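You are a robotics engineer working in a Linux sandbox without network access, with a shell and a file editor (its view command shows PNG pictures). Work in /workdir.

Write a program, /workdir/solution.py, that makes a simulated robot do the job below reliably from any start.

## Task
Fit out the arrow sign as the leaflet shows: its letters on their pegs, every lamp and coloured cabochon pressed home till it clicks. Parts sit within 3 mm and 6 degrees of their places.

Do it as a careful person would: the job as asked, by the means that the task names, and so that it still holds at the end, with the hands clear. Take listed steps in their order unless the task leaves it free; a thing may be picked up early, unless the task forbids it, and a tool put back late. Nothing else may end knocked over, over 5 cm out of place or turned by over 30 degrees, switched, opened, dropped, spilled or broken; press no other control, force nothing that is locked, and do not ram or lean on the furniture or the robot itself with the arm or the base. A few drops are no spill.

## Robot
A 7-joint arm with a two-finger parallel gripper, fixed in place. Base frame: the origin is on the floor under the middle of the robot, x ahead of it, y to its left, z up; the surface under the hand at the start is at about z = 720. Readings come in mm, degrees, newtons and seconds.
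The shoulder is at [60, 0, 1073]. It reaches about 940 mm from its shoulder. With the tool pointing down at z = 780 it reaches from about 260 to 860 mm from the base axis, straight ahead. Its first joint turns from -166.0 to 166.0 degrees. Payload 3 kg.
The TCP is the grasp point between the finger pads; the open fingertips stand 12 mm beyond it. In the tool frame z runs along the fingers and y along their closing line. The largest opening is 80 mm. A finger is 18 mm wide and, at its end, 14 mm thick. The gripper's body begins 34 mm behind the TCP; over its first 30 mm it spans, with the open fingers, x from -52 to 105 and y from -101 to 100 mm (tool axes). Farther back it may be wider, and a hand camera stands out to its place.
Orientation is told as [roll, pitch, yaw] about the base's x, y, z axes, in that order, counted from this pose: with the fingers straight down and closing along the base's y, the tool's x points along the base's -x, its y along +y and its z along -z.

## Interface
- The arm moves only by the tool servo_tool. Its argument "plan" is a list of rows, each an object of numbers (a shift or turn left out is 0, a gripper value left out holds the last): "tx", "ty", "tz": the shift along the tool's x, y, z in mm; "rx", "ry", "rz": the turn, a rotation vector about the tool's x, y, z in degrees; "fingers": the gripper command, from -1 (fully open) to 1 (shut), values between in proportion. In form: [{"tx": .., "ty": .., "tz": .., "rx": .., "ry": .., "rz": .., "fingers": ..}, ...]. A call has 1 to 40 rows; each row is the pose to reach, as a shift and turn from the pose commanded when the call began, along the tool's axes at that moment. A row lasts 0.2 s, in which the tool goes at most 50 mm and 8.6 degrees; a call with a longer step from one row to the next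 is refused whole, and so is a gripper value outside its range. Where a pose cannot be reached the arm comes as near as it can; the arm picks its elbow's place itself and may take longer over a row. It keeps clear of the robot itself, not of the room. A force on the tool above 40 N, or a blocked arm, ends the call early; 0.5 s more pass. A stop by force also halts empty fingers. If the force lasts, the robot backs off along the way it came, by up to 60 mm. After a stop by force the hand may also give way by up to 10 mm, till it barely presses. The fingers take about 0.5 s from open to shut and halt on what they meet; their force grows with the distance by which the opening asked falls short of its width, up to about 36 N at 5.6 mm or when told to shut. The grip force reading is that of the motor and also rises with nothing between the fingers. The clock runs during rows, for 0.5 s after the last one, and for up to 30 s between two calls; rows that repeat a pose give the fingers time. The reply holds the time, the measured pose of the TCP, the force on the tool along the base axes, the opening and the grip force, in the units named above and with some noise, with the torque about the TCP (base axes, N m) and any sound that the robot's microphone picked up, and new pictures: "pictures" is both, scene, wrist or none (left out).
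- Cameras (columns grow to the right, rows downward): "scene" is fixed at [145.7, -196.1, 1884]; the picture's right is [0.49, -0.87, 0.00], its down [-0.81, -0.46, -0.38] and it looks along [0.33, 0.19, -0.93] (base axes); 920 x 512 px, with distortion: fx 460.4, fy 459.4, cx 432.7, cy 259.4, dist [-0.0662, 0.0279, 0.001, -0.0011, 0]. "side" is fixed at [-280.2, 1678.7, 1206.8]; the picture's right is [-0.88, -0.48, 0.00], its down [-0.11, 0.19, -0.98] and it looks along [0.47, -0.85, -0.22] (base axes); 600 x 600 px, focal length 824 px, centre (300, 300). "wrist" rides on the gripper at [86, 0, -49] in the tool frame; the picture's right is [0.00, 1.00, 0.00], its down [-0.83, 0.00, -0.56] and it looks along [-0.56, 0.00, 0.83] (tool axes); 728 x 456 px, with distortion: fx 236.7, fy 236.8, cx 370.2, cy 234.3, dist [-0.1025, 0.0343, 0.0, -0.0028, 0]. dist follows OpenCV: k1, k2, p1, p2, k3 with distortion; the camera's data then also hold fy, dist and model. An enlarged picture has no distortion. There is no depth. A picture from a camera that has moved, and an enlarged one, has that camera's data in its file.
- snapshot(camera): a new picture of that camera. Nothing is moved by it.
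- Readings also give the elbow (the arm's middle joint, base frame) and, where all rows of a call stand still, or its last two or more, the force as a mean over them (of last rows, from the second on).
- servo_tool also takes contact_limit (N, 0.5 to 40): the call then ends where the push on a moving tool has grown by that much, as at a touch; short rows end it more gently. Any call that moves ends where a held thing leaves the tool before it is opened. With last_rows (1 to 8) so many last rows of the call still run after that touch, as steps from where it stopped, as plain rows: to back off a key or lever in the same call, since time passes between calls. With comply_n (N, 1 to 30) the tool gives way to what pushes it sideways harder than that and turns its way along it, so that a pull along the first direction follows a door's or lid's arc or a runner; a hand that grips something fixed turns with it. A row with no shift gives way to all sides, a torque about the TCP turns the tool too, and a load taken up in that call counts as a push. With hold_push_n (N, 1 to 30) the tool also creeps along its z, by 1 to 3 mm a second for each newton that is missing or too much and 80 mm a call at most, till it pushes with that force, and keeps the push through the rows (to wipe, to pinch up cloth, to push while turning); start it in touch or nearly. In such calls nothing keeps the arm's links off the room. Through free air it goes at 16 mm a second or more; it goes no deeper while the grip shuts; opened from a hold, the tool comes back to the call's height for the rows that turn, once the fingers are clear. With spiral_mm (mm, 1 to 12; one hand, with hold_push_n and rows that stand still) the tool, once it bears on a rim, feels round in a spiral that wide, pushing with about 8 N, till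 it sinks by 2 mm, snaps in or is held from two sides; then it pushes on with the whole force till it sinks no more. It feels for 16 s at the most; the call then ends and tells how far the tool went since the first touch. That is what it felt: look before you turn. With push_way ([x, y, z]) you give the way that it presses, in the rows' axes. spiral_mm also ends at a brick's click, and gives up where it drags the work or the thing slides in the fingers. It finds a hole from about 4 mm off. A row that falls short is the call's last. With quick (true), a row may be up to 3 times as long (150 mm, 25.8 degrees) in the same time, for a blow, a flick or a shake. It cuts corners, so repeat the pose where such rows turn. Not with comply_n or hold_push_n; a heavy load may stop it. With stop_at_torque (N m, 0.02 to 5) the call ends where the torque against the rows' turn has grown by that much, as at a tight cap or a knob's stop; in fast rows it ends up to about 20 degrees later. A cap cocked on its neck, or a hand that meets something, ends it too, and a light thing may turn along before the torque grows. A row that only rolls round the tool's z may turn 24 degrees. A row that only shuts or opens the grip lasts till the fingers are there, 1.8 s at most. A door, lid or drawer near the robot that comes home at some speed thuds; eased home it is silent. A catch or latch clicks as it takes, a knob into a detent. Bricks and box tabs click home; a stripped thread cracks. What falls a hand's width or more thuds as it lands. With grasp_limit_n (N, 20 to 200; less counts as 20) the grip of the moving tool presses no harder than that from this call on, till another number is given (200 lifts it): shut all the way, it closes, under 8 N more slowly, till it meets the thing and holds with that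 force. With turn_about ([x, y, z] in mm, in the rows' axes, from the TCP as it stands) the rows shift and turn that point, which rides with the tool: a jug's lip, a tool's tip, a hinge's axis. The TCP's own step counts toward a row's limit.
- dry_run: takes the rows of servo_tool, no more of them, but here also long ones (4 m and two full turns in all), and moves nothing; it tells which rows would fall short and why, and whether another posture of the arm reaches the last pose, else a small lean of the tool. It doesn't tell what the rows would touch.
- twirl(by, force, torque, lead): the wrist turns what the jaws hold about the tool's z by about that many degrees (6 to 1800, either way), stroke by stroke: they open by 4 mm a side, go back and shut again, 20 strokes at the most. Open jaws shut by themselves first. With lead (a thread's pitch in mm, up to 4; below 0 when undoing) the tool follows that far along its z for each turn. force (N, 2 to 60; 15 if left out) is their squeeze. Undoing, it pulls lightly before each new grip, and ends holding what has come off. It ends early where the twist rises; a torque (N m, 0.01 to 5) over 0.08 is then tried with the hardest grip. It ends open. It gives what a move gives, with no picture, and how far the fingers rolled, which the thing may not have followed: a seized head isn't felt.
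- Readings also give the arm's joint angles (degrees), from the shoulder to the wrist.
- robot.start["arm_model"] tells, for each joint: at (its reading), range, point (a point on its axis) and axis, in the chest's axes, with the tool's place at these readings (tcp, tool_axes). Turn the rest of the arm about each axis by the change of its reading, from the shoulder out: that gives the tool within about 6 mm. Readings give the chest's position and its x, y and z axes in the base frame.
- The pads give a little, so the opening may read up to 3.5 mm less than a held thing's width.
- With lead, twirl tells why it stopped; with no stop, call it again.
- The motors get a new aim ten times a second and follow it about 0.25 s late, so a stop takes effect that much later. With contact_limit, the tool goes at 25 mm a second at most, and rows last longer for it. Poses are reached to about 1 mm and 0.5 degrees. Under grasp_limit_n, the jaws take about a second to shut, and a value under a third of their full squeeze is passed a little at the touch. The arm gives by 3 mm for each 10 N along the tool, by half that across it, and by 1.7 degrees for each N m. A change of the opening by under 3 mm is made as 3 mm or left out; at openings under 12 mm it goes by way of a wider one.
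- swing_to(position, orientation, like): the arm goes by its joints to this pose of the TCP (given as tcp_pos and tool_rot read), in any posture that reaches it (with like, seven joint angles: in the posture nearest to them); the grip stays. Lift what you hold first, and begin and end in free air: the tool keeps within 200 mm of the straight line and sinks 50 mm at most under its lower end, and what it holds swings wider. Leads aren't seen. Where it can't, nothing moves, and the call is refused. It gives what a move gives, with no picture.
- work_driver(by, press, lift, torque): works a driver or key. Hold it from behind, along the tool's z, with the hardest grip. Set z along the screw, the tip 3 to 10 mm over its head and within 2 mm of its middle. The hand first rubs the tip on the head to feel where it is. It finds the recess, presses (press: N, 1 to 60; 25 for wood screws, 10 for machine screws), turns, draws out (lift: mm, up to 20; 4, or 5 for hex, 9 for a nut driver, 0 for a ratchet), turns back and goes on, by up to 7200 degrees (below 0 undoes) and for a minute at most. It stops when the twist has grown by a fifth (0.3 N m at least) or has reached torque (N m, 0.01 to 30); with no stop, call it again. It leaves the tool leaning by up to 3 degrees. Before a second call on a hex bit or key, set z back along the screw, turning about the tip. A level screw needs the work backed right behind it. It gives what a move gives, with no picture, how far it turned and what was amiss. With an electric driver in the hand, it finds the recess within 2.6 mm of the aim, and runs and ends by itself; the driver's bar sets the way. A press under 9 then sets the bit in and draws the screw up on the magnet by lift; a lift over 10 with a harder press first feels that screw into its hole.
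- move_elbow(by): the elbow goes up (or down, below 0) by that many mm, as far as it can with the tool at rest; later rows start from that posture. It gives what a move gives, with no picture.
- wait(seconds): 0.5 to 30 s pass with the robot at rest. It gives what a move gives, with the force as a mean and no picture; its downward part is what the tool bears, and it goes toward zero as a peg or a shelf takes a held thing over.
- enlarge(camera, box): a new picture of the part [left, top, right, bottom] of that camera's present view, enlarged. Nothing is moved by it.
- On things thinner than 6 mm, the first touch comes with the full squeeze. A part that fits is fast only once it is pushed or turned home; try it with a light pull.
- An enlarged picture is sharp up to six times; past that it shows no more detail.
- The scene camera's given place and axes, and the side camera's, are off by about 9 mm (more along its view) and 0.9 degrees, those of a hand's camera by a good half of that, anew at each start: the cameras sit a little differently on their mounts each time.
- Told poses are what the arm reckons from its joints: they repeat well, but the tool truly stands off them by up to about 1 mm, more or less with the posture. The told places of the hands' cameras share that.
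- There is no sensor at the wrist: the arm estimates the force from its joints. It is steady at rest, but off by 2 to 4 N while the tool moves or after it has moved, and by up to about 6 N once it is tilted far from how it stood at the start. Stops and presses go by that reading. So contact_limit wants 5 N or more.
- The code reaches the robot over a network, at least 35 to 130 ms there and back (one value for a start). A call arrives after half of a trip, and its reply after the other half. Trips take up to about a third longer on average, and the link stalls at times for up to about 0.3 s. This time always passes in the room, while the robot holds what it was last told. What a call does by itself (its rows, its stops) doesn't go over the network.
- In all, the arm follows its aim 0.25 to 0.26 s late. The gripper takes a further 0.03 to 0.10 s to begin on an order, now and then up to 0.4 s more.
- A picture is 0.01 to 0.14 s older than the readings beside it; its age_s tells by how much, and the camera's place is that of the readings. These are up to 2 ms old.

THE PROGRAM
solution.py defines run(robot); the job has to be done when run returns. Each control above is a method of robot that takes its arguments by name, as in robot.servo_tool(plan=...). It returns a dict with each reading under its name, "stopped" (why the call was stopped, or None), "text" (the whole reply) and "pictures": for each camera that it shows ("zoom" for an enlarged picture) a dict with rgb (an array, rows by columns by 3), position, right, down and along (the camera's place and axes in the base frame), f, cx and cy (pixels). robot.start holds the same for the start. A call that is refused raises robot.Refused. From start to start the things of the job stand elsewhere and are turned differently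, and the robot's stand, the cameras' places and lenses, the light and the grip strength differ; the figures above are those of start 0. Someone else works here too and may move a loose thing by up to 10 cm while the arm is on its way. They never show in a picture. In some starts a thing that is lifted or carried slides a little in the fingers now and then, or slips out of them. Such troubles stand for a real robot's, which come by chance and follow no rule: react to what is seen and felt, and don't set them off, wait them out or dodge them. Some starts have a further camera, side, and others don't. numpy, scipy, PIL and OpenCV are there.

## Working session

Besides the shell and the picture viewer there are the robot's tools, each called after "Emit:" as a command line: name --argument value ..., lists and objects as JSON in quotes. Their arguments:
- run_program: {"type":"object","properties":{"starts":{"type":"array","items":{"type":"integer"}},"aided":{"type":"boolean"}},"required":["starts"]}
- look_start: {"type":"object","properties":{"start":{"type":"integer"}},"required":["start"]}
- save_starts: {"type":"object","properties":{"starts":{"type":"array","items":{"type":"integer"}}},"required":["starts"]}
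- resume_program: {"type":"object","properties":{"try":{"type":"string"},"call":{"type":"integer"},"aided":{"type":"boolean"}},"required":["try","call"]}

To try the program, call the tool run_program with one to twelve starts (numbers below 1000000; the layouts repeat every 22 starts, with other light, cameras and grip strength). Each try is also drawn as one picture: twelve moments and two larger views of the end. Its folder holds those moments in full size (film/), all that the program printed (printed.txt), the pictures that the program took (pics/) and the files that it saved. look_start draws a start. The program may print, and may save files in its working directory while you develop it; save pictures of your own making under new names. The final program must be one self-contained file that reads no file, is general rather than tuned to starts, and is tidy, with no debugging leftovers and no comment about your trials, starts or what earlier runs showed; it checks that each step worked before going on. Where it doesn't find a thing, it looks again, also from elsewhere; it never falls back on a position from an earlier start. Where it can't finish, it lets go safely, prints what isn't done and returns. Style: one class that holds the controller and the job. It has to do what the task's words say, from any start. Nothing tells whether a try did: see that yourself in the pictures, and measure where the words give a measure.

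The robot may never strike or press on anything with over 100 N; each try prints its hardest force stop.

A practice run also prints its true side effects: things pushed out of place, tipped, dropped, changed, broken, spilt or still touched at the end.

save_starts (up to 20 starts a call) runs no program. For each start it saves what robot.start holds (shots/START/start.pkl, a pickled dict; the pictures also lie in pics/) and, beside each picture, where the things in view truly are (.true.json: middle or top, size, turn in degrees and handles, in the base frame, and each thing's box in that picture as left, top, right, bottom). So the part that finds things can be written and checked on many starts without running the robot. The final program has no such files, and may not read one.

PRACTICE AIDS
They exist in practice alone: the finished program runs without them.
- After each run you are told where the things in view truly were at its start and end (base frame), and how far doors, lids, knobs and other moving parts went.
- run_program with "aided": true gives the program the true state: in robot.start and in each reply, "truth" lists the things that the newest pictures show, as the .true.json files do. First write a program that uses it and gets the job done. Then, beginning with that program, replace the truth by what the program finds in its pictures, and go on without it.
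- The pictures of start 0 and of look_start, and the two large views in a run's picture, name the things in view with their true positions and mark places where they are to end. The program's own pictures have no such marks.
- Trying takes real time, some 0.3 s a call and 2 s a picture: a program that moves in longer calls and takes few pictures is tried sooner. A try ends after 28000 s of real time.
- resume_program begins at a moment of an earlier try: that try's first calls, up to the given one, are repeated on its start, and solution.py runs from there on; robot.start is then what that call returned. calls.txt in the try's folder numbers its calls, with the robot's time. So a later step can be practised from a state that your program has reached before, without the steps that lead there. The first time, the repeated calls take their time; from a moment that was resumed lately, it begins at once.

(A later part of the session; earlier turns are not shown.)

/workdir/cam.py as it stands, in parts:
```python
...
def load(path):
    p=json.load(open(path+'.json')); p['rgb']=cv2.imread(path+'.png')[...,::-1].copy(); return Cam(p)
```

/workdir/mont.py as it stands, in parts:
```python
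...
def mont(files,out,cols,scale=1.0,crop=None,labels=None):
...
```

```bash
cd /workdir; cat mont.py show.py lay.py; ls shots/0 shots/0/pics; cat shots/0/pics/000_scene.true.json | head -60; ls runs
```

```text
import sys,cv2,numpy as np
def mont(files,out,cols,scale=1.0,crop=None,labels=None):
    ims=[]
    for i,f in enumerate(files):
        im=cv2.imread(f) if isinstance(f,str) else f
        if crop: im=im[crop[1]:crop[3],crop[0]:crop[2]]
        im=cv2.resize(im,None,fx=scale,fy=scale,interpolation=cv2.INTER_CUBIC if scale>1 else cv2.INTER_AREA)
        if labels: cv2.putText(im,str(labels[i]),(4,18),0,0.6,(0,255,255),2)
        ims.append(im)
    h=max(i.shape[0] for i in ims); w=max(i.shape[1] for i in ims)
    rows=(len(ims)+cols-1)//cols
    M=np.zeros((rows*h,cols*w,3),np.uint8)
    for k,im in enumerate(ims):
        M[(k//cols)*h:(k//cols)*h+im.shape[0],(k%cols)*w:(k%cols)*w+im.shape[1]]=im
    cv2.imwrite(out,M)
import sys,glob,pickle
from mont import *
def last(): return sorted(glob.glob('runs/*'))[-1]
if __name__=='__main__':
    r=last(); print(r); print(open(r+'/printed.txt').read())
    L=pickle.load(open(r+'/log.pkl','rb'))
    mont([l['pic']['rgb'][...,::-1].copy() for l in L],'v/a.png',4,0.6,labels=[l['tag'] for l in L])
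from cam import *
from kin import *
import json
from scipy import ndimage as ni
SOCK=np.array([(0,70),(89,70),(178,70),(0,-70),(89,-70),(178,-70),(263,0),(337,0)],float)
s0=pickle.load(open('shots/0/start.pkl','rb')); arm=Arm(s0)
for l in pickle.load(open('runs/005_start0/log.pkl','rb'))[::6]:
    t,R,_,_=arm.fk(l['q']); print((t[0]-l['p']).round(1),Rot.from_matrix(R[0]@l['R'].T).as_rotvec(degrees=True).round(2))
out={}
for i in range(40):
    c=load(f'shots/{i}/pics/000_scene'); T=json.load(open(f'shots/{i}/pics/000_scene.true.json'))['things']
    # correct camera by the true boxes
    TB=[t for t in T if 'box' in t and min(t['box'])>1 and t['box'][3]<510]; obj=np.array([t['centre'] for t in TB]); uv=np.array([[(t['box'][0]+t['box'][2])/2,(t['box'][1]+t['box'][3])/2] for t in TB])-.5
    r0=cv2.Rodrigues(c.R)[0]; ok,r,t=cv2.solvePnP(obj,uv,c.K,c.dist,r0.copy(),(-c.R@c.pos)[:,None].copy(),True)
    c.R=cv2.Rodrigues(r)[0]; c.pos=(-c.R.T@t)[:,0]
    im=c.rgb.astype(float); blue=(im[...,2]>1.6*im[...,0]+8)&(im[...,2]>1.25*im[...,1])
    lab,n=ni.label(blue); k=np.argmax(np.bincount(lab.ravel())[1:])+1; m=lab==k
    holes=ni.binary_fill_holes(m)&~m; lab,n=ni.label(ni.binary_fill_holes(holes))
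    C=np.array([ni.center_of_mass(lab==j)[::-1] for j in range(1,n+1) if (lab==j).sum()>45]); 
    if len(C)<4: continue
    P=c.hit(C,760)[:,:2]; best=(-1,)
    for a in np.arange(-180,0,1.):
        M=rv([0,0,a])[:2,:2]; S=SOCK@M.T
        for p in P:
            for sidx in range(8):
                o=p-S[sidx]; d=np.linalg.norm(P[:,None]-(S+o),axis=2).min(1); sc=np.maximum(0,1-(d/10)**2).sum()
                if sc>best[0]: best=(sc,a,o)
    sat=(im.max(2)-im.min(2)>0.6*im.max(2))&(im.max(2)>80)&(im[...,2]<0.8*im.max(2))
    lab,n=ni.label(ni.binary_opening(sat,iterations=3)); cab=[]
    for j in range(1,n+1):
        ar=(lab==j).sum(); p=c.hit([ni.center_of_mass(lab==j)[::-1]],745)[0]; a=ar*(np.linalg.norm(p-c.pos)/c.K[0,0])**2
        uvs=(p[:2]-best[2])@rv([0,0,best[1]])[:2,:2]
        if 900<a<2600 and 50<uvs[0]<800 and -260<uvs[1]<430: cab.append(p)
    if i%22 not in out or (len(cab),best[0])>(len(out[i%22]['cab']),out[i%22]['sc']): out[i%22]=dict(sc=best[0],yaw=best[1],o=best[2],cab=np.array(cab),T=T)
sh=np.array([60,0])
for i in range(22):
    if i not in out: print(i,'none'); continue
    o=out[i]; M=rv([0,0,o['yaw']])[:2,:2]
    d=sorted([(int(np.hypot(*(np.array(t['centre'][:2])-sh))),t['name'][:3]) for t in o['T'] if t['name']!='cabochon']+[(int(np.hypot(*(p[:2]-sh))),'cab') for p in o['cab']])
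    print(i,round(o['sc'],1),o['yaw'],o['o'].round(),'shoulder uv',((sh-o['o'])@M).round(),len(o['cab']),d[:2],d[-4:])
pickle.dump(out,open('lay.pkl','wb'))
shots/0:
pics
start.pkl

shots/0/pics:
000_scene.json
000_scene.png
000_scene.true.json
000_side.json
000_side.png
000_side.true.json
000_wrist.json
000_wrist.png
000_wrist.true.json
{"time_s": 0.0, "things": [{"name": "angled letter", "centre": [803.0, 452.0, 726.0], "size": [50.0, 66.0, 12.0], "yaw": -48.0, "tilt": 0, "foot_top_z": [720.0, 732.0], "box": [347, 136, 366, 157]}, {"name": "round letter", "centre": [564.0, 561.0, 726.0], "size": [50.0, 66.0, 12.0], "yaw": 72.0, "tilt": 0, "foot_top_z": [720.0, 732.0], "box": [268, 176, 294, 199]}, {"name": "crossed letter", "centre": [678.0, 393.0, 726.0], "size": [50.0, 66.0, 12.0], "yaw": 91.0, "tilt": 0, "foot_top_z": [720.0, 732.0], "box": [336, 173, 358, 196]}, {"name": "round letter", "centre": [648.0, 260.0, 726.0], "size": [50.0, 66.0, 12.0], "yaw": 74.0, "tilt": 0, "foot_top_z": [720.0, 732.0], "box": [368, 198, 394, 222]}, {"name": "plug-in lamp", "centre": [297.0, 426.0, 730.0], "size": [21.0, 21.0, 39.0], "yaw": 177.0, "tilt": 88, "foot_top_z": [717.0, 743.0], "box": [252, 275, 267, 285]}, {"name": "plug-in lamp", "centre": [574.0, 491.0, 730.0], "size": [21.0, 21.0, 39.0], "yaw": 179.0, "tilt": 88, "foot_top_z": [717.0, 743.0], "box": [295, 190, 308, 198]}, {"name": "plug-in lamp", "centre": [512.0, 277.0, 730.0], "size": [21.0, 21.0, 39.0], "yaw": 159.0, "tilt": 88, "foot_top_z": [717.0, 743.0], "box": [345, 237, 353, 250]}, {"name": "plug-in lamp", "centre": [499.0, 466.0, 730.0], "size": [21.0, 21.0, 39.0], "yaw": -169.0, "tilt": 88, "foot_top_z": [717.0, 743.0], "box": [287, 212, 300, 221]}, {"name": "plug-in lamp", "centre": [461.0, 433.0, 730.0], "size":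 [21.0, 21.0, 39.0], "yaw": 82.0, "tilt": 88, "foot_top_z": [717.0, 743.0], "box": [288, 226, 299, 238]}, {"name": "plug-in lamp", "centre": [653.0, 68.0, 730.0], "size": [21.0, 21.0, 39.0], "yaw": 115.0, "tilt": 88, "foot_top_z": [717.0, 743.0], "box": [435, 231, 443, 244]}, {"name": "plug-in lamp", "centre": [271.0, 196.0, 730.0], "size": [21.0, 21.0, 39.0], "yaw": -155.0, "tilt": 88, "foot_top_z": [717.0, 743.0], "box": [315, 324, 330, 334]}, {"name": "plug-in lamp", "centre": [377.0, 529.0, 730.0], "size": [21.0, 21.0, 39.0], "yaw": 129.0, "tilt": 88, "foot_top_z": [717.0, 743.0], "box": [245, 238, 252, 247]}, {"name": "cabochon", "centre": [324.0, -113.0, 744.0], "size": [43.0, 43.0, 48.0], "yaw": -157.0, "tilt": 0, "foot_top_z": [720.0, 768.0], "box": [427, 362, 445, 382]}, {"name": "cabochon", "centre": [501.0, -264.0, 744.0], "size": [43.0, 43.0, 48.0], "yaw": 160.0, "tilt": 0, "foot_top_z": [720.0, 768.0], "box": [514, 332, 532, 352]}, {"name": "cabochon", "centre": [629.0, -212.0, 744.0], "size": [43.0, 43.0, 48.0], "yaw": 76.0, "tilt": 0, "foot_top_z": [720.0, 768.0], "box": [517, 282, 536, 300]}, {"name": "cabochon", "centre": [366.0, -280.0, 744.0], "size": [43.0, 43.0, 48.0], "yaw": -107.0, "tilt": 0, "foot_top_z": [720.0, 768.0], "box": [495, 382, 513, 402]}]}003_start3
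004_start0
005_start0
006_start0
007_start0
008_start0
009_start0
```

View /workdir/start0/pics/000_scene.png

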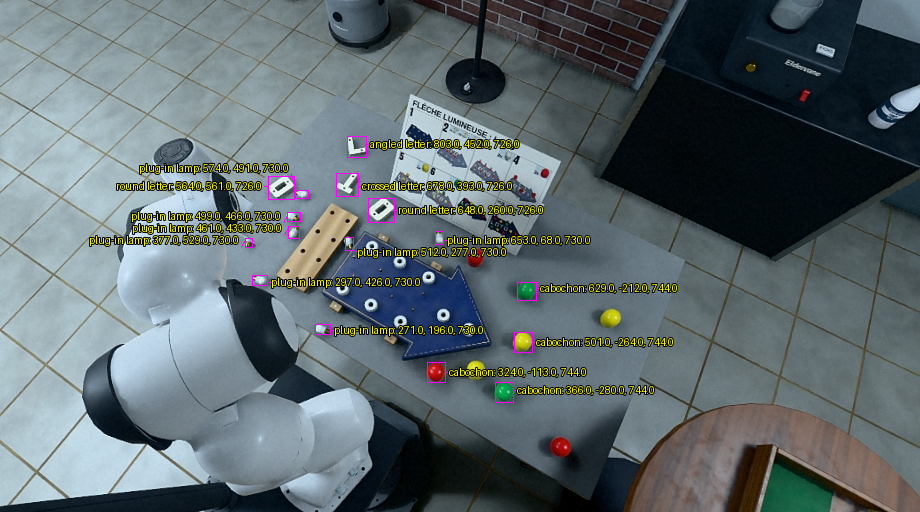

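```bash
cd /workdir; python -c "
from mont import *
mont([f'shots/{i}/pics/000_scene.png' for i in range(0,12)],'v/a.png',3,0.7,labels=list(range(12)))
mont([f'shots/{i}/pics/000_scene.png' for i in range(12,24)],'v/b.png',3,0.7,labels=list(range(12,24)))
"; cat solution.py; ls runs/*; python - <<'E'
import pickle
s=pickle.load(open('/workdir/shots/0/start.pkl','rb'))
print(s.keys()); print(s['arm_model']); print({k:v for k,v in s['pictures']['wrist'].items() if k!='rgb'})
E
```

```text
import sys,os,time
sys.path.insert(0,'/workdir')
from dev import *
class W:
    def __init__(s,r):
        s.r=r; s.start=dict(r.start); s0=pickle.load(open('/workdir/shots/0/start.pkl','rb')); s.now=r.start; s.start=s0
    def __getattr__(s,k): return getattr(s.r,k)
def run(robot):
    print(list(robot.start))
    w=W(robot); d=Dev(w); d.take(robot.wait(seconds=0.5))
    try: job(d)
    finally: d.save()
def fing(w): return 1-w/40
def job(d):
    up=np.array([0,0,1.])
    S=np.array([456.06+70,205.73,764.4])
    side=d.robot.start['pictures']['side']
    def sidez(S):
        from cam import Cam
        u=Cam(side).project(S+up*20)[0]; d.shot('side',[u[0]-50,u[1]-50,u[0]+50,u[1]+50],'side')
    R=ori(90,0)
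    def brief(r): print('    ',[l for l in r['text'].split('\n') if l.split(':')[0] not in ('time','tcp_pos','tool_rot','force','ft_torque','width','gripper_force','joint angles','elbow','chest position','chest axes',"joints allow a turn about the tool's z of")],[k for k in r if k not in d.robot.start])
    d.go(S+up*80,R,f=1,say=False); d.go(S+up*42,R,say=False); d.go(S+up*42,R,say=False)
    r=d.go(d.p-up*8,d.R,step=2); print('   h',(d.p-S).round(1))
    for k in range(8):
        r=d.go(d.p-up*1,d.R,hold=1); print('   h',(d.p-S).round(1))
        if 'click' in r['text']: brief(r); break
    d.go(d.p+up*50,say=False); sidez(S)
    c=np.array([502.03,-263.25,720.6]); R=ori(0)
    d.go(d.p+up*60,say=False)
    d.go(c+up*130,R,f=fing(66),say=False); d.go(c+up*70,R,say=False); d.go(c+up*26,R,step=15,say=False); d.go(c+up*26,R,say=False); loc0=d.R.T@(c-d.p)
    d.go(f=1,hold=2); d.zoom(c+up*20,100,'held'); loc=d.R.T@(c-d.p); loc[1]=0; print(loc0,loc)
    d.go(d.p+up*100,say=False); B=S-up*14
    d.go(B+up*60-R@loc,R,say=False); d.go(B+up*17-R@loc,R,say=False); d.go(B+up*17-R@loc,R,say=False); d.zoom(B+up*25,100,'hover')
    r=d.go(d.p-up*16,d.R,step=2,contact_limit=5); print('   h',(d.p+d.R@loc-B).round(1))
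    d.zoom(B+up*25,100,'in')
    d.go(f=fing(60),hold=1); d.zoom(B+up*25,100,'open');d.go(d.p+up*60,say=False); d.zoom(B+up*25,90,'out'); sidez(S)
    d.go(f=1,hold=1,say=False); d.go(B+up*68,R,say=False); d.go(B+up*68,R,say=False)
    r=d.go(d.p-up*16,d.R,step=2,contact_limit=5); print('   h',(d.p-B).round(1))
    for k in range(14):
        r=d.go(d.p-up*1,d.R,hold=1); print('   h',(d.p-B).round(1))
        if 'click' in r['text']: brief(r); break
        if r['stopped']: break
    d.go(d.p+up*50,say=False); sidez(S)
runs/003_start3:
calls.txt
film
film.png
pics
printed.txt
solution.py

runs/004_start0:
calls.txt
film
film.png
pics
printed.txt
solution.py

runs/005_start0:
calls.txt
film
film.png
log.pkl
pics
printed.txt
solution.py

runs/006_start0:
calls.txt
film
film.png
log.pkl
pics
printed.txt
solution.py

runs/007_start0:
calls.txt
film
film.png
log.pkl
pics
printed.txt
solution.py

runs/008_start0:
calls.txt
film
film.png
log.pkl
pics
printed.txt
solution.py

runs/009_start0:
calls.txt
film
film.png
log.pkl
pics
printed.txt
solution.py
dict_keys(['stopped', 'text', 'time', 'tcp_pos', 'tool_rot', 'force', 'ft_torque', 'width', 'gripper_force', 'joint angles', 'elbow', 'chest position', 'chest axes', 'pictures', 'arm_model'])
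{'at': [54.19, -1.58, 2.08, 134.83, 0.05, 46.71, 56.19], 'range': [[-164.0, 164.0], [-99.0, 99.0], [-164.0, 164.0], [6.0, 174.0], [-164.0, 164.0], [-33.0, 179.0], [-209.0, 119.0]], 'point': [[60.0, 0.0, 0.0], [60.0, 0.0, 0.0], [54.9, -7.1, 315.9], [100.7, 61.5, 318.2], [287.6, 341.0, 115.1], [287.6, 341.0, 115.1], [336.6, 414.2, 8.2]], 'axis': [[0.0, 0.0, 1.0], [-0.811, 0.5851, 0.0], [-0.0161, -0.0223, 0.9996], [-0.8316, 0.5553, -0.001], [0.405, 0.6053, -0.6852], [-0.8313, 0.5559, -0.0003], [0.0006, 0.0004, -1.0]], 'slides': [False, False, False, False, False, False, False], 'tcp': [336.6, 414.2, -91.8], 'tool_axes': [[-1.0, -0.0007, -0.0006], [-0.0007, 1.0, 0.0004], [0.0006, 0.0004, -1.0]]}
{'position': array([ 251.8,  414.2, 1030.4]), 'right': array([-1.2e-03,  1.0e+00,  3.0e-04]), 'down': array([8.259e-01, 8.000e-04, 5.638e-01]), 'along': array([ 0.5638,  0.0009, -0.8259]), 'f': 236.7, 'cx': 370.2, 'cy': 234.3, 'fy': 236.8, 'dist': array([-0.1025,  0.0343,  0.    , -0.0028,  0.    ]), 'model': 'radial', 'age_s': 0.022}
```

View /workdir/v/a.png

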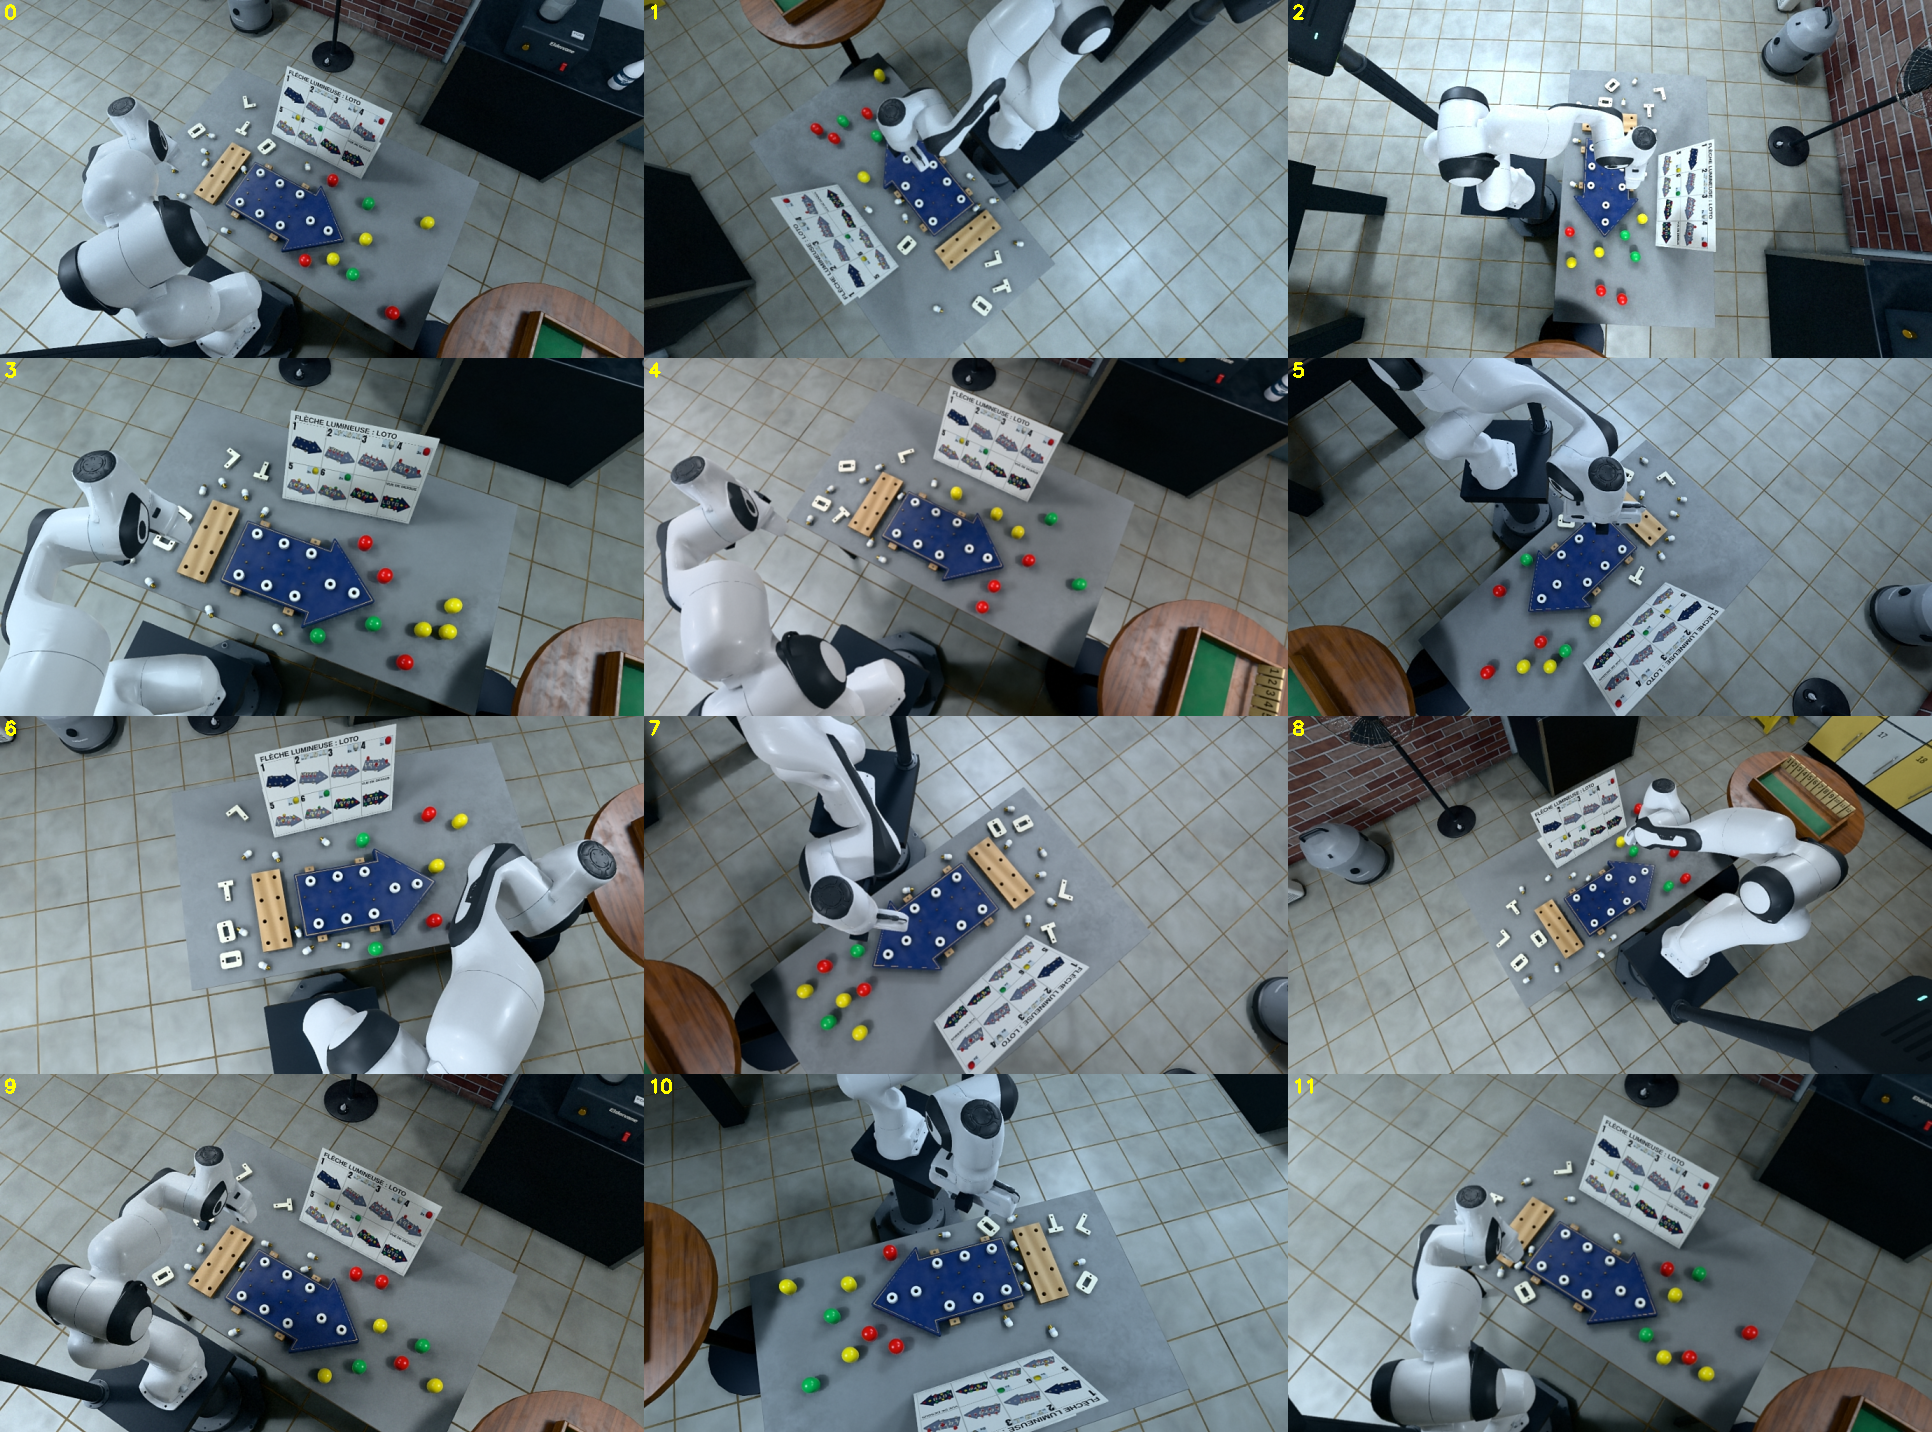

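View /workdir/v/b.png

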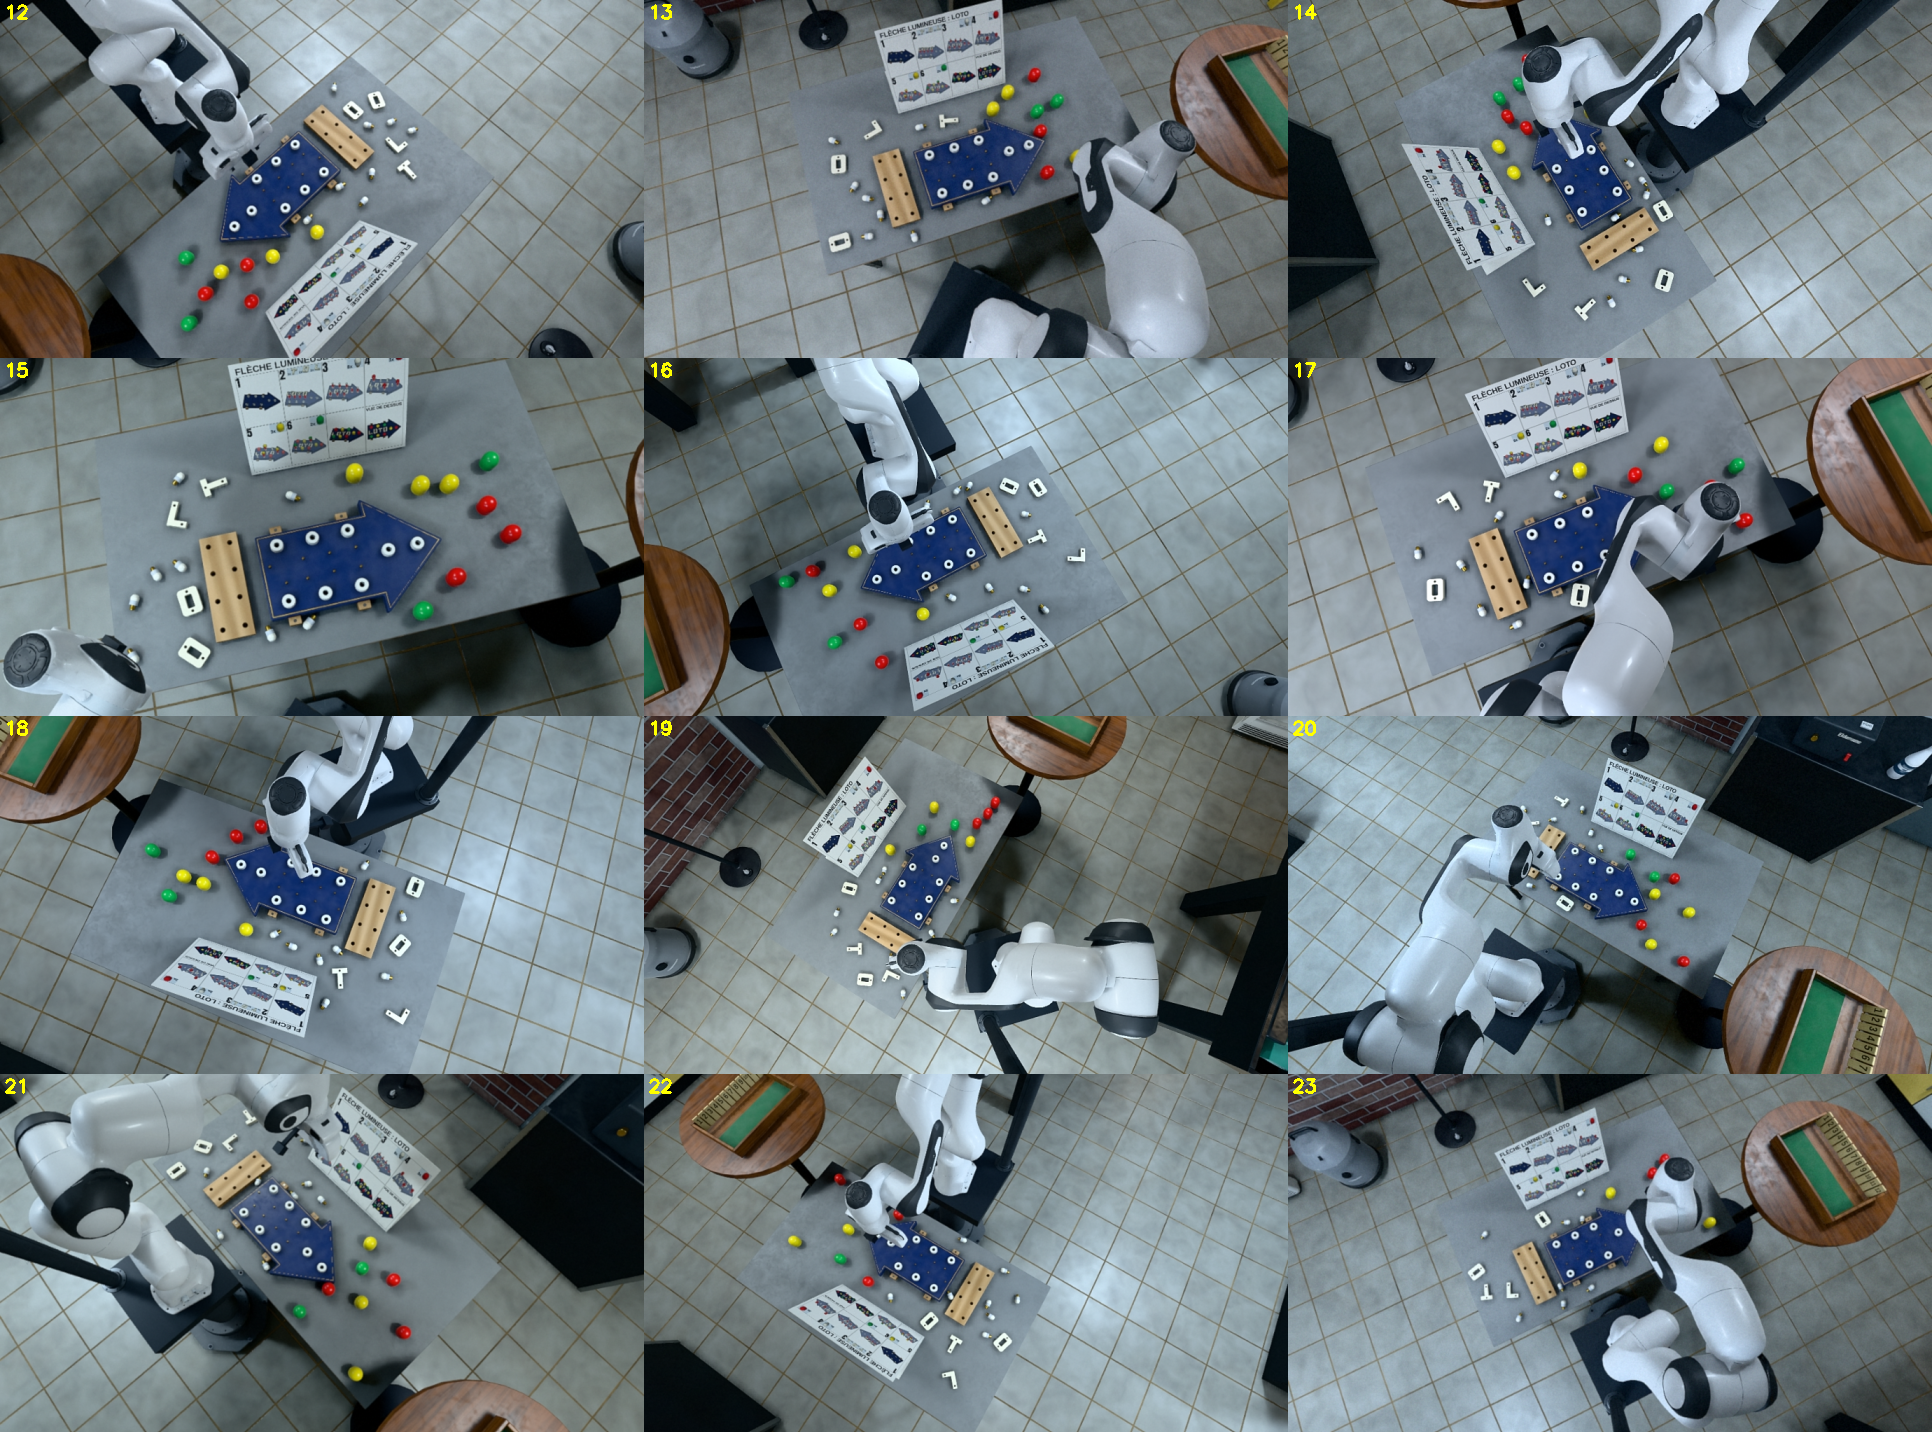

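```bash
cd /workdir; head -c 2500 runs/009_start0/calls.txt; echo; cat runs/009_start0/printed.txt | head -50; python - <<'E'
import json,pickle,numpy as np
for i in range(40):
    T=json.load(open(f'shots/{i}/pics/000_scene.true.json'))['things']
    odd=[(t['name'],t['centre'],t['tilt']) for t in T if round(t['centre'][2]) not in (726,730,744)]
    s=pickle.load(open(f'shots/{i}/start.pkl','rb'))
    far=sorted([(int(np.hypot(t['centre'][0]-60,t['centre'][1])),t['name'][:4],int((t['yaw']-np.degrees(np.arctan2(t['centre'][1],t['centre'][0]-60))+180)%360-180)) for t in T])
    print(i,len(T),odd,s['tcp_pos'],s['tool_rot'],s['chest position'],far[:1],far[-3:])
E
```

```text
1 1.0 s servo_tool
2 7.6 s swing_to
3 8.8 s servo_tool
4 10.0 s servo_tool
5 10.8 s servo_tool
6 10.9 s enlarge
7 12.3 s servo_tool
8 12.4 s enlarge
9 13.9 s servo_tool
10 14.0 s enlarge
11 19.3 s swing_to
12 19.5 s enlarge
13 20.8 s servo_tool
14 21.6 s servo_tool
15 21.7 s enlarge
16 21.8 s enlarge
17 23.0 s servo_tool
18 24.2 s servo_tool
19 25.4 s servo_tool
20 26.6 s servo_tool
21 27.9 s servo_tool
22 29.1 s servo_tool
23 30.3 s servo_tool
24 31.5 s servo_tool
25 32.7 s servo_tool
26 34.0 s servo_tool
27 35.2 s servo_tool
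28 36.4 s servo_tool
29 37.6 s servo_tool
30 38.8 s servo_tool
31 38.9 s enlarge
32 39.0 s enlarge
33 41.4 s servo_tool
34 42.4 s servo_tool
35 42.5 s enlarge
36 42.6 s enlarge
37 43.7 s wait
38 46.0 s servo_tool
39 46.9 s servo_tool
40 47.7 s servo_tool
41 49.1 s servo_tool
42 50.1 s servo_tool
43 51.1 s servo_tool
44 52.2 s servo_tool
45 53.2 s servo_tool
46 54.2 s servo_tool
47 55.2 s servo_tool
48 56.2 s servo_tool
49 57.2 s servo_tool
50 58.3 s servo_tool
51 58.4 s enlarge
52 59.4 s servo_tool
53 62.6 s servo_tool
54 63.6 s servo_tool
55 64.8 s servo_tool
56 65.6 s servo_tool
57 67.0 s servo_tool
58 67.1 s enlarge
59 68.3 s servo_tool
60 71.4 s servo_tool
61 72.4 s servo_tool
62 73.2 s servo_tool
63 73.3 s enlarge
64 75.9 s servo_tool
65 76.0 s enlarge
66 77.2 s servo_tool
67 77.3 s enlarge
68 78.4 s servo_tool
69 78.5 s enlarge
70 78.6 s enlarge
71 80.0 s servo_tool
72 80.8 s servo_tool
73 81.7 s servo_tool
74 83.2 s servo_tool
75 84.2 s servo_tool
76 85.2 s servo_tool
77 86.2 s servo_tool
78 87.3 s servo_tool
79 88.3 s servo_tool
80 89.3 s servo_tool
81 90.3 s servo_tool
82 91.3 s servo_tool
83 92.3 s servo_tool
84 93.3 s servo_tool
85 94.3 s servo_tool
86 95.4 s servo_tool
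87 96.4 s servo_tool
88 97.4 s servo_tool
89 98.6 s servo_tool
90 98.7 s enlarge

['stopped', 'text', 'time', 'tcp_pos', 'tool_rot', 'force', 'ft_torque', 'width', 'gripper_force', 'joint angles', 'elbow', 'chest position', 'chest axes', '6.00 times; it has an f, cx and cy of its own', 'pictures', 'arm_model']
t 49.1 err [1.1 0.4 6.7] [ 0.  -0.3 -0. ] F [-4.1, 0.8, 13.4] w 0.0 28.6 q [ 10  23  12 134 -12  23 -58] None []
   h [ 1.1  0.5 40.3]
t 50.1 err [0.1 0.8 0.8] [-0.  -0.  -0.1] F [-3.2, 0.1, 15.7] w 0.0 28.6 q [ 10  23  12 134 -12  23 -58] None []
   h [ 1.2  1.3 40.1]
t 51.1 err [ 0.2 -0.3  0.9] [ 0.1 -0.1  0.1] F [-2.9, 0.8, 17.9] w 0.0 27.8 q [ 10  23  12 134 -12  23 -58] None []
   h [ 1.4  1.  40. ]
t 52.2 err [0.8 0.  0.6] [ 0.  -0.1 -0. ] F [-2.5, 0.7, 20.2] w 0.0 28.2 q [ 10  23  12 134 -12  23 -58] None []
   h [ 2.2  1.  39.6]
t 53.2 err [-1.6 -0.3  0.5] [-0.1  0.2  0. ] F [-5.8, -0.5, 21.2] w 0.0 27.7 q [ 10  23  12 134 -12  23 -58] None ['heard: snap']
   h [ 0.6  0.7 39.1]
t 54.2 err [0. 0. 1.] [0. 0. 0.] F [-6.5, -0.9, 23.8] w 0.0 28.1 q [ 10  23  12 134 -12  23 -58] None []
   h [ 0.6  0.7 39.1]
t 55.2 err [0.1 0.  0.9] [0. 0. 0.] F [-7.4, -1.1, 25.8] w 0.0 28.1 q [ 10  23  12 134 -12  23 -58] None []
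   h [ 0.7  0.7 39. ]
t 56.2 err [0. 0. 1.] [0. 0. 0.] F [-8.2, -1.7, 28.5] w 0.0 28.7 q [ 10  23  12 134 -12  23 -58] None []
   h [ 0.7  0.7 39. ]
t 57.2 err [0.1 0.1 1. ] [0. 0. 0.] F [-8.9, -1.9, 30.6] w 0.0 28.0 q [ 10  23  12 134 -12  23 -58] None []
   h [ 0.8  0.8 39. ]
t 67.0 err [0. 0. 0.] [0. 0. 0.] F [-2.3, 2.3, -2.9] w 41.6 35.9 q [-23  32  -6 131  11  17 -39] None ['mean force: [-2.23, 2.26, -2.74]']
[-0.67414051  0.15439454 25.89886285] [-0.67414051  0.         25.89886285]
t 75.9 err [0.5 0.2 0. ] [0.1 0.  0. ] F [-1.7, 2.1, -3.5] w 41.6 35.9 q [ 21  26   3 134  -4  20  27] stopped in row 8: the force on the tool changed by as much as was asked; the commanded pose now lies on the row's line, as far along as the tool got ["stopped in row 8: the force on the tool changed by as much as was asked; the commanded pose now lies on the row's line, as far along as the tool got"]
   h [ 0.4 -0.2  1.1]
t 77.2 err [ 0.   0.  -0.1] [0. 0. 0.] F [-1.4, 2.3, -4.0] w 59.6 0.0 q [ 21  27   3 134  -4  20  27] None ['mean force: [-1.42, 2.09, -3.83]']
t 83.2 err [ 0.1  0.5 10.4] [-0.   0.   0.1] F [-2.9, -0.2, -0.4] w 0.0 25.4 q [ 20  21   4 135  -3  24  26] stopped in row 5: the force on the tool changed by as much as was asked; the commanded pose now lies on the row's line, as far along as the tool got ['heard: snap', "stopped in row 5: the force on the tool changed by as much as was asked; the commanded pose now lies on the row's line, as far along as the tool got"]
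   h [ 0.  -0.5 62.1]
t 84.2 err [0.1 0.  1. ] [0. 0. 0.] F [-3.0, -0.4, 1.6] w 0.0 25.4 q [ 20  21   4 135  -3  24  26] None []
   h [ 0.1 -0.5 62.1]
t 85.2 err [0. 0. 1.] [-0.  -0.1 -0. ] F [-3.9, -0.8, 4.2] w 0.0 25.4 q [ 20  21   4 135  -3  24  26] None []
   h [ 0.1 -0.5 62.1]
t 86.2 err [0.1 0.  1. ] [0. 0. 0.] F [-4.8, -1.2, 6.5] w 0.0 26.0 q [ 20  21   4 135  -3  24  26] None []
   h [ 0.2 -0.5 62.1]
t 87.3 err [0. 0. 1.] [-0.  -0.  -0.1] F [-5.6, -2.0, 8.9] w 0.0 25.9 q [ 20  21   4 135  -3  24  26] None []
   h [ 0.2 -0.5 62.1]
t 88.3 err [ 0.1 -0.1  1. ] [0. 0. 0.] F [-6.2, -2.0, 10.7] w 0.0 25.8 q [ 20  21   4 135  -3  24  26] None []
   h [ 0.3 -0.6 62.1]
t 89.3 err [0.2 0.  0.9] [0. 0. 0.] F [-7.3, -2.5, 13.6] w 0.0 25.2 q [ 20  21   4 135  -3  24  26] None []
   h [ 0.5 -0.6 62. ]
t 90.3 err [-0.2  0.   1. ] [0. 0. 0.] F [-8.6, -2.8, 16.7] w 0.0 25.6 q [ 20  21   4 135  -3  24  26] None []
   h [ 0.3 -0.6 62. ]
t 91.3 err [0.1 0.  1. ] [0. 0. 0.] F [-8.6, -3.2, 18.4] w 0.0 25.3 q [ 20  21   4 135  -3  24  26] None []
   h [ 0.4 -0.6 62. ]
t 92.3 err [0. 0. 1.] [0. 0. 0.] F [-9.7, -3.3, 21.0] w 0.0 25.7 q [ 20  21   4 135  -3  24  26] None []
   h [ 0.4 -0.6 62. ]
t 93.3 err [0.1 0.1 1. ] [0. 0. 0.] F [-10.4, -3.7, 23.3] w 0.0 26.1 q [ 20  21   4 135  -3  24  26] None []
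   h [ 0.5 -0.5 62. ]
t 94.3 err [0.1 0.  1. ] [0. 0. 0.] F [-11.4, -4.1, 25.7] w 0.0 25.6 q [ 20  21   4 135  -3  24  26] None []
   h [ 0.6 -0.5 62. ]
t 95.4 err [0.1 0.1 1. ] [ 0.1 -0.1 -0. ] F [-9.9, -3.2, 27.3] w 0.0 25.3 q [ 20  21   4 135  -3  24  26] None []
   h [ 0.7 -0.4 62. ]
0 16 [] [336.6, 414.0, 981.2] [0.0, 0.0, 0.0] [-0.1, 0.1, 1073.0] [(287, 'cabo', -133)] [(732, 'cros', 58), (754, 'roun', 23), (869, 'angl', -79)]
1 16 [] [445.0, -109.4, 995.5] [0.0, 0.0, 0.1] [0.1, -0.0, 1073.0] [(239, 'plug', 166)] [(699, 'roun', 151), (756, 'plug', 10), (800, 'cabo', 126)]
2 16 [] [526.4, 73.8, 978.9] [0.0, 0.0, -0.1] [-0.1, 0.1, 1073.0] [(248, 'plug', -111)] [(724, 'cros', -31), (775, 'plug', 91), (822, 'angl', 153)]
3 16 [] [357.5, 153.5, 1061.4] [0.0, 0.0, 0.0] [0.0, 0.0, 1072.9] [(202, 'plug', 134)] [(697, 'cros', 86), (725, 'angl', 54), (780, 'cabo', 178)]
4 16 [] [327.3, 454.1, 1075.0] [0.1, 0.0, 0.0] [0.0, -0.0, 1073.2] [(425, 'cabo', -86)] [(835, 'roun', -10), (849, 'cabo', 0), (863, 'angl', -156)]
5 16 [] [361.0, 427.3, 1070.1] [0.0, 0.1, 0.0] [0.0, -0.0, 1073.1] [(357, 'roun', 118)] [(746, 'cabo', 108), (748, 'plug', 135), (766, 'plug', 104)]
6 16 [] [322.5, -408.1, 1070.4] [0.0, 0.0, 0.0] [0.0, 0.1, 1072.9] [(253, 'plug', 165)] [(611, 'cabo', 49), (632, 'plug', 25), (778, 'angl', 104)]
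7 16 [] [492.5, 218.5, 1069.0] [0.0, 0.1, 0.0] [0.0, 0.2, 1073.0] [(372, 'plug', 141)] [(795, 'plug', 64), (831, 'angl', 4), (838, 'cros', 52)]
8 16 [] [478.5, -80.4, 969.8] [0.0, 0.0, 0.0] [-0.1, 0.1, 1072.9] [(264, 'cabo', 70)] [(741, 'plug', 54), (745, 'cros', -128), (776, 'angl', -44)]
9 16 [] [480.4, 68.0, 1011.0] [0.0, 0.0, 0.0] [-0.2, -0.0, 1073.1] [(185, 'plug', -82)] [(700, 'cabo', 106), (726, 'angl', 47), (767, 'cabo', -104)]
10 16 [] [324.1, 420.3, 1078.5] [0.0, 0.0, 0.0] [-0.0, -0.0, 1073.0] [(400, 'plug', 169)] [(814, 'roun', -175), (840, 'plug', 93), (853, 'cabo', -73)]
11 16 [] [392.9, 230.4, 1006.3] [0.0, 0.0, 0.0] [0.1, 0.1, 1073.0] [(362, 'roun', -50)] [(780, 'plug', 48), (806, 'cabo', 33), (856, 'angl', 17)]
12 16 [] [484.8, 19.3, 975.0] [0.0, 0.0, 0.0] [0.0, 0.0, 1072.9] [(555, 'cabo', 121)] [(814, 'angl', 50), (870, 'plug', 101), (872, 'cros', 54)]
13 16 [] [500.8, -48.8, 1007.7] [0.0, 0.0, 0.0] [0.1, -0.2, 1072.9] [(383, 'plug', 49)] [(781, 'angl', -1), (798, 'cabo', -99), (828, 'plug', 126)]
14 16 [] [533.0, -9.6, 1073.2] [0.0, 0.0, -0.1] [0.1, 0.1, 1072.9] [(290, 'plug', -164)] [(738, 'plug', -54), (787, 'cros', -110), (822, 'angl', 168)]
15 16 [] [33.1, 527.3, 976.2] [0.0, -0.1, 0.1] [-0.1, 0.1, 1073.0] [(386, 'plug', -128)] [(809, 'cros', -3), (869, 'plug', 37), (885, 'cabo', -135)]
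16 16 [] [465.9, -134.6, 995.0] [0.0, 0.0, 0.0] [0.1, 0.2, 1072.9] [(275, 'plug', -142)] [(805, 'angl', 119), (806, 'cabo', -157), (834, 'plug', -102)]
17 16 [] [337.0, -443.7, 1004.5] [0.0, 0.0, 0.0] [0.1, 0.1, 1073.2] [(240, 'plug', 159)] [(768, 'cabo', 130), (818, 'cabo', -56), (878, 'cabo', 48)]
18 16 [] [409.4, 260.5, 1057.3] [0.0, 0.0, -0.1] [0.0, -0.1, 1072.9] [(337, 'plug', -145)] [(780, 'cabo', 8), (815, 'plug', 50), (846, 'angl', 139)]
19 16 [] [174.1, 344.7, 990.0] [0.0, 0.1, 0.0] [-0.0, -0.0, 1073.1] [(356, 'plug', 151)] [(795, 'roun', -83), (796, 'plug', 133), (807, 'plug', -17)]
20 16 [] [397.2, 102.9, 1070.3] [0.0, 0.0, 0.0] [-0.1, 0.0, 1072.9] [(345, 'roun', 172)] [(781, 'plug', 138), (807, 'plug', 112), (838, 'cros', 155)]
21 16 [] [548.0, -46.5, 1079.4] [0.0, 0.0, 0.0] [0.1, 0.2, 1073.1] [(170, 'plug', 128)] [(671, 'plug', 43), (685, 'cros', 137), (742, 'cabo', -71)]
22 16 [] [485.1, -16.6, 1013.0] [0.0, 0.0, 0.0] [0.0, -0.1, 1072.9] [(287, 'cabo', -133)] [(732, 'cros', 58), (754, 'roun', 23), (869, 'angl', -79)]
23 16 [] [420.6, -240.9, 1052.6] [0.1, 0.0, -0.2] [0.1, 0.1, 1072.8] [(239, 'plug', 166)] [(699, 'roun', 151), (756, 'plug', 10), (800, 'cabo', 126)]
24 16 [] [421.6, 87.4, 1062.5] [0.0, 0.0, 0.0] [0.0, 0.1, 1073.0] [(248, 'plug', -111)] [(724, 'cros', -31), (775, 'plug', 91), (822, 'angl', 153)]
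25 16 [] [466.2, 297.8, 1025.5] [0.0, 0.0, 0.0] [-0.2, 0.1, 1073.1] [(202, 'plug', 134)] [(697, 'cros', 86), (725, 'angl', 54), (780, 'cabo', 178)]
26 16 [] [498.8, -36.0, 1001.0] [0.0, 0.0, 0.1] [0.2, 0.2, 1073.0] [(425, 'cabo', -86)] [(835, 'roun', -10), (849, 'cabo', 0), (863, 'angl', -156)]
27 16 [] [362.7, 321.8, 1056.3] [0.0, 0.0, 0.0] [0.0, -0.1, 1073.1] [(358, 'roun', 118)] [(746, 'cabo', 108), (748, 'plug', 135), (766, 'plug', 104)]
28 16 [] [493.9, 176.1, 1044.9] [0.1, -0.1, -0.2] [0.2, 0.1, 1073.0] [(253, 'plug', 165)] [(611, 'cabo', 49), (632, 'plug', 25), (778, 'angl', 104)]
29 16 [] [178.1, 363.7, 1010.5] [0.2, -0.1, 0.0] [0.1, 0.2, 1072.9] [(371, 'plug', 141)] [(795, 'plug', 64), (831, 'angl', 4), (838, 'cros', 52)]
30 16 [] [440.7, 331.6, 1036.8] [0.0, 0.1, 0.0] [0.2, 0.1, 1072.8] [(264, 'cabo', 70)] [(741, 'plug', 54), (745, 'cros', -128), (776, 'angl', -44)]
31 16 [] [479.8, 71.9, 1000.7] [0.0, 0.0, 0.0] [-0.2, -0.0, 1073.0] [(185, 'plug', -82)] [(700, 'cabo', 106), (726, 'angl', 47), (767, 'cabo', -104)]
32 16 [] [391.0, 126.0, 1025.8] [-0.1, -0.1, -0.2] [-0.1, 0.1, 1072.9] [(400, 'plug', 169)] [(814, 'roun', -175), (840, 'plug', 93), (853, 'cabo', -73)]
33 16 [] [420.1, 16.2, 1042.9] [0.0, 0.1, 0.1] [0.0, 0.0, 1073.0] [(362, 'roun', -50)] [(780, 'plug', 48), (806, 'cabo', 33), (856, 'angl', 17)]
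34 16 [] [461.7, -3.7, 988.5] [0.0, -0.1, 0.0] [0.1, 0.1, 1072.9] [(555, 'cabo', 121)] [(814, 'angl', 50), (870, 'plug', 101), (872, 'cros', 54)]
35 16 [] [428.1, 294.1, 1040.5] [0.0, 0.0, 0.0] [-0.1, 0.0, 1073.0] [(383, 'plug', 49)] [(781, 'angl', -1), (798, 'cabo', -99), (828, 'plug', 126)]
36 16 [] [347.3, 339.2, 1079.1] [0.0, 0.0, 0.0] [0.1, 0.1, 1072.8] [(290, 'plug', -164)] [(738, 'plug', -54), (787, 'cros', -110), (822, 'angl', 168)]
37 16 [] [10.1, 488.8, 1067.5] [0.0, 0.1, 0.0] [0.1, -0.1, 1072.9] [(386, 'plug', -128)] [(809, 'cros', -3), (869, 'plug', 37), (885, 'cabo', -135)]
38 16 [] [435.5, -316.1, 971.1] [0.0, 0.0, -0.1] [-0.1, 0.0, 1073.0] [(275, 'plug', -142)] [(805, 'angl', 119), (806, 'cabo', -157), (834, 'plug', -102)]
39 16 [] [415.1, -124.3, 1054.3] [0.0, 0.1, 0.1] [-0.0, -0.2, 1072.9] [(240, 'plug', 159)] [(768, 'cabo', 130), (818, 'cabo', -56), (878, 'cabo', 48)]
```

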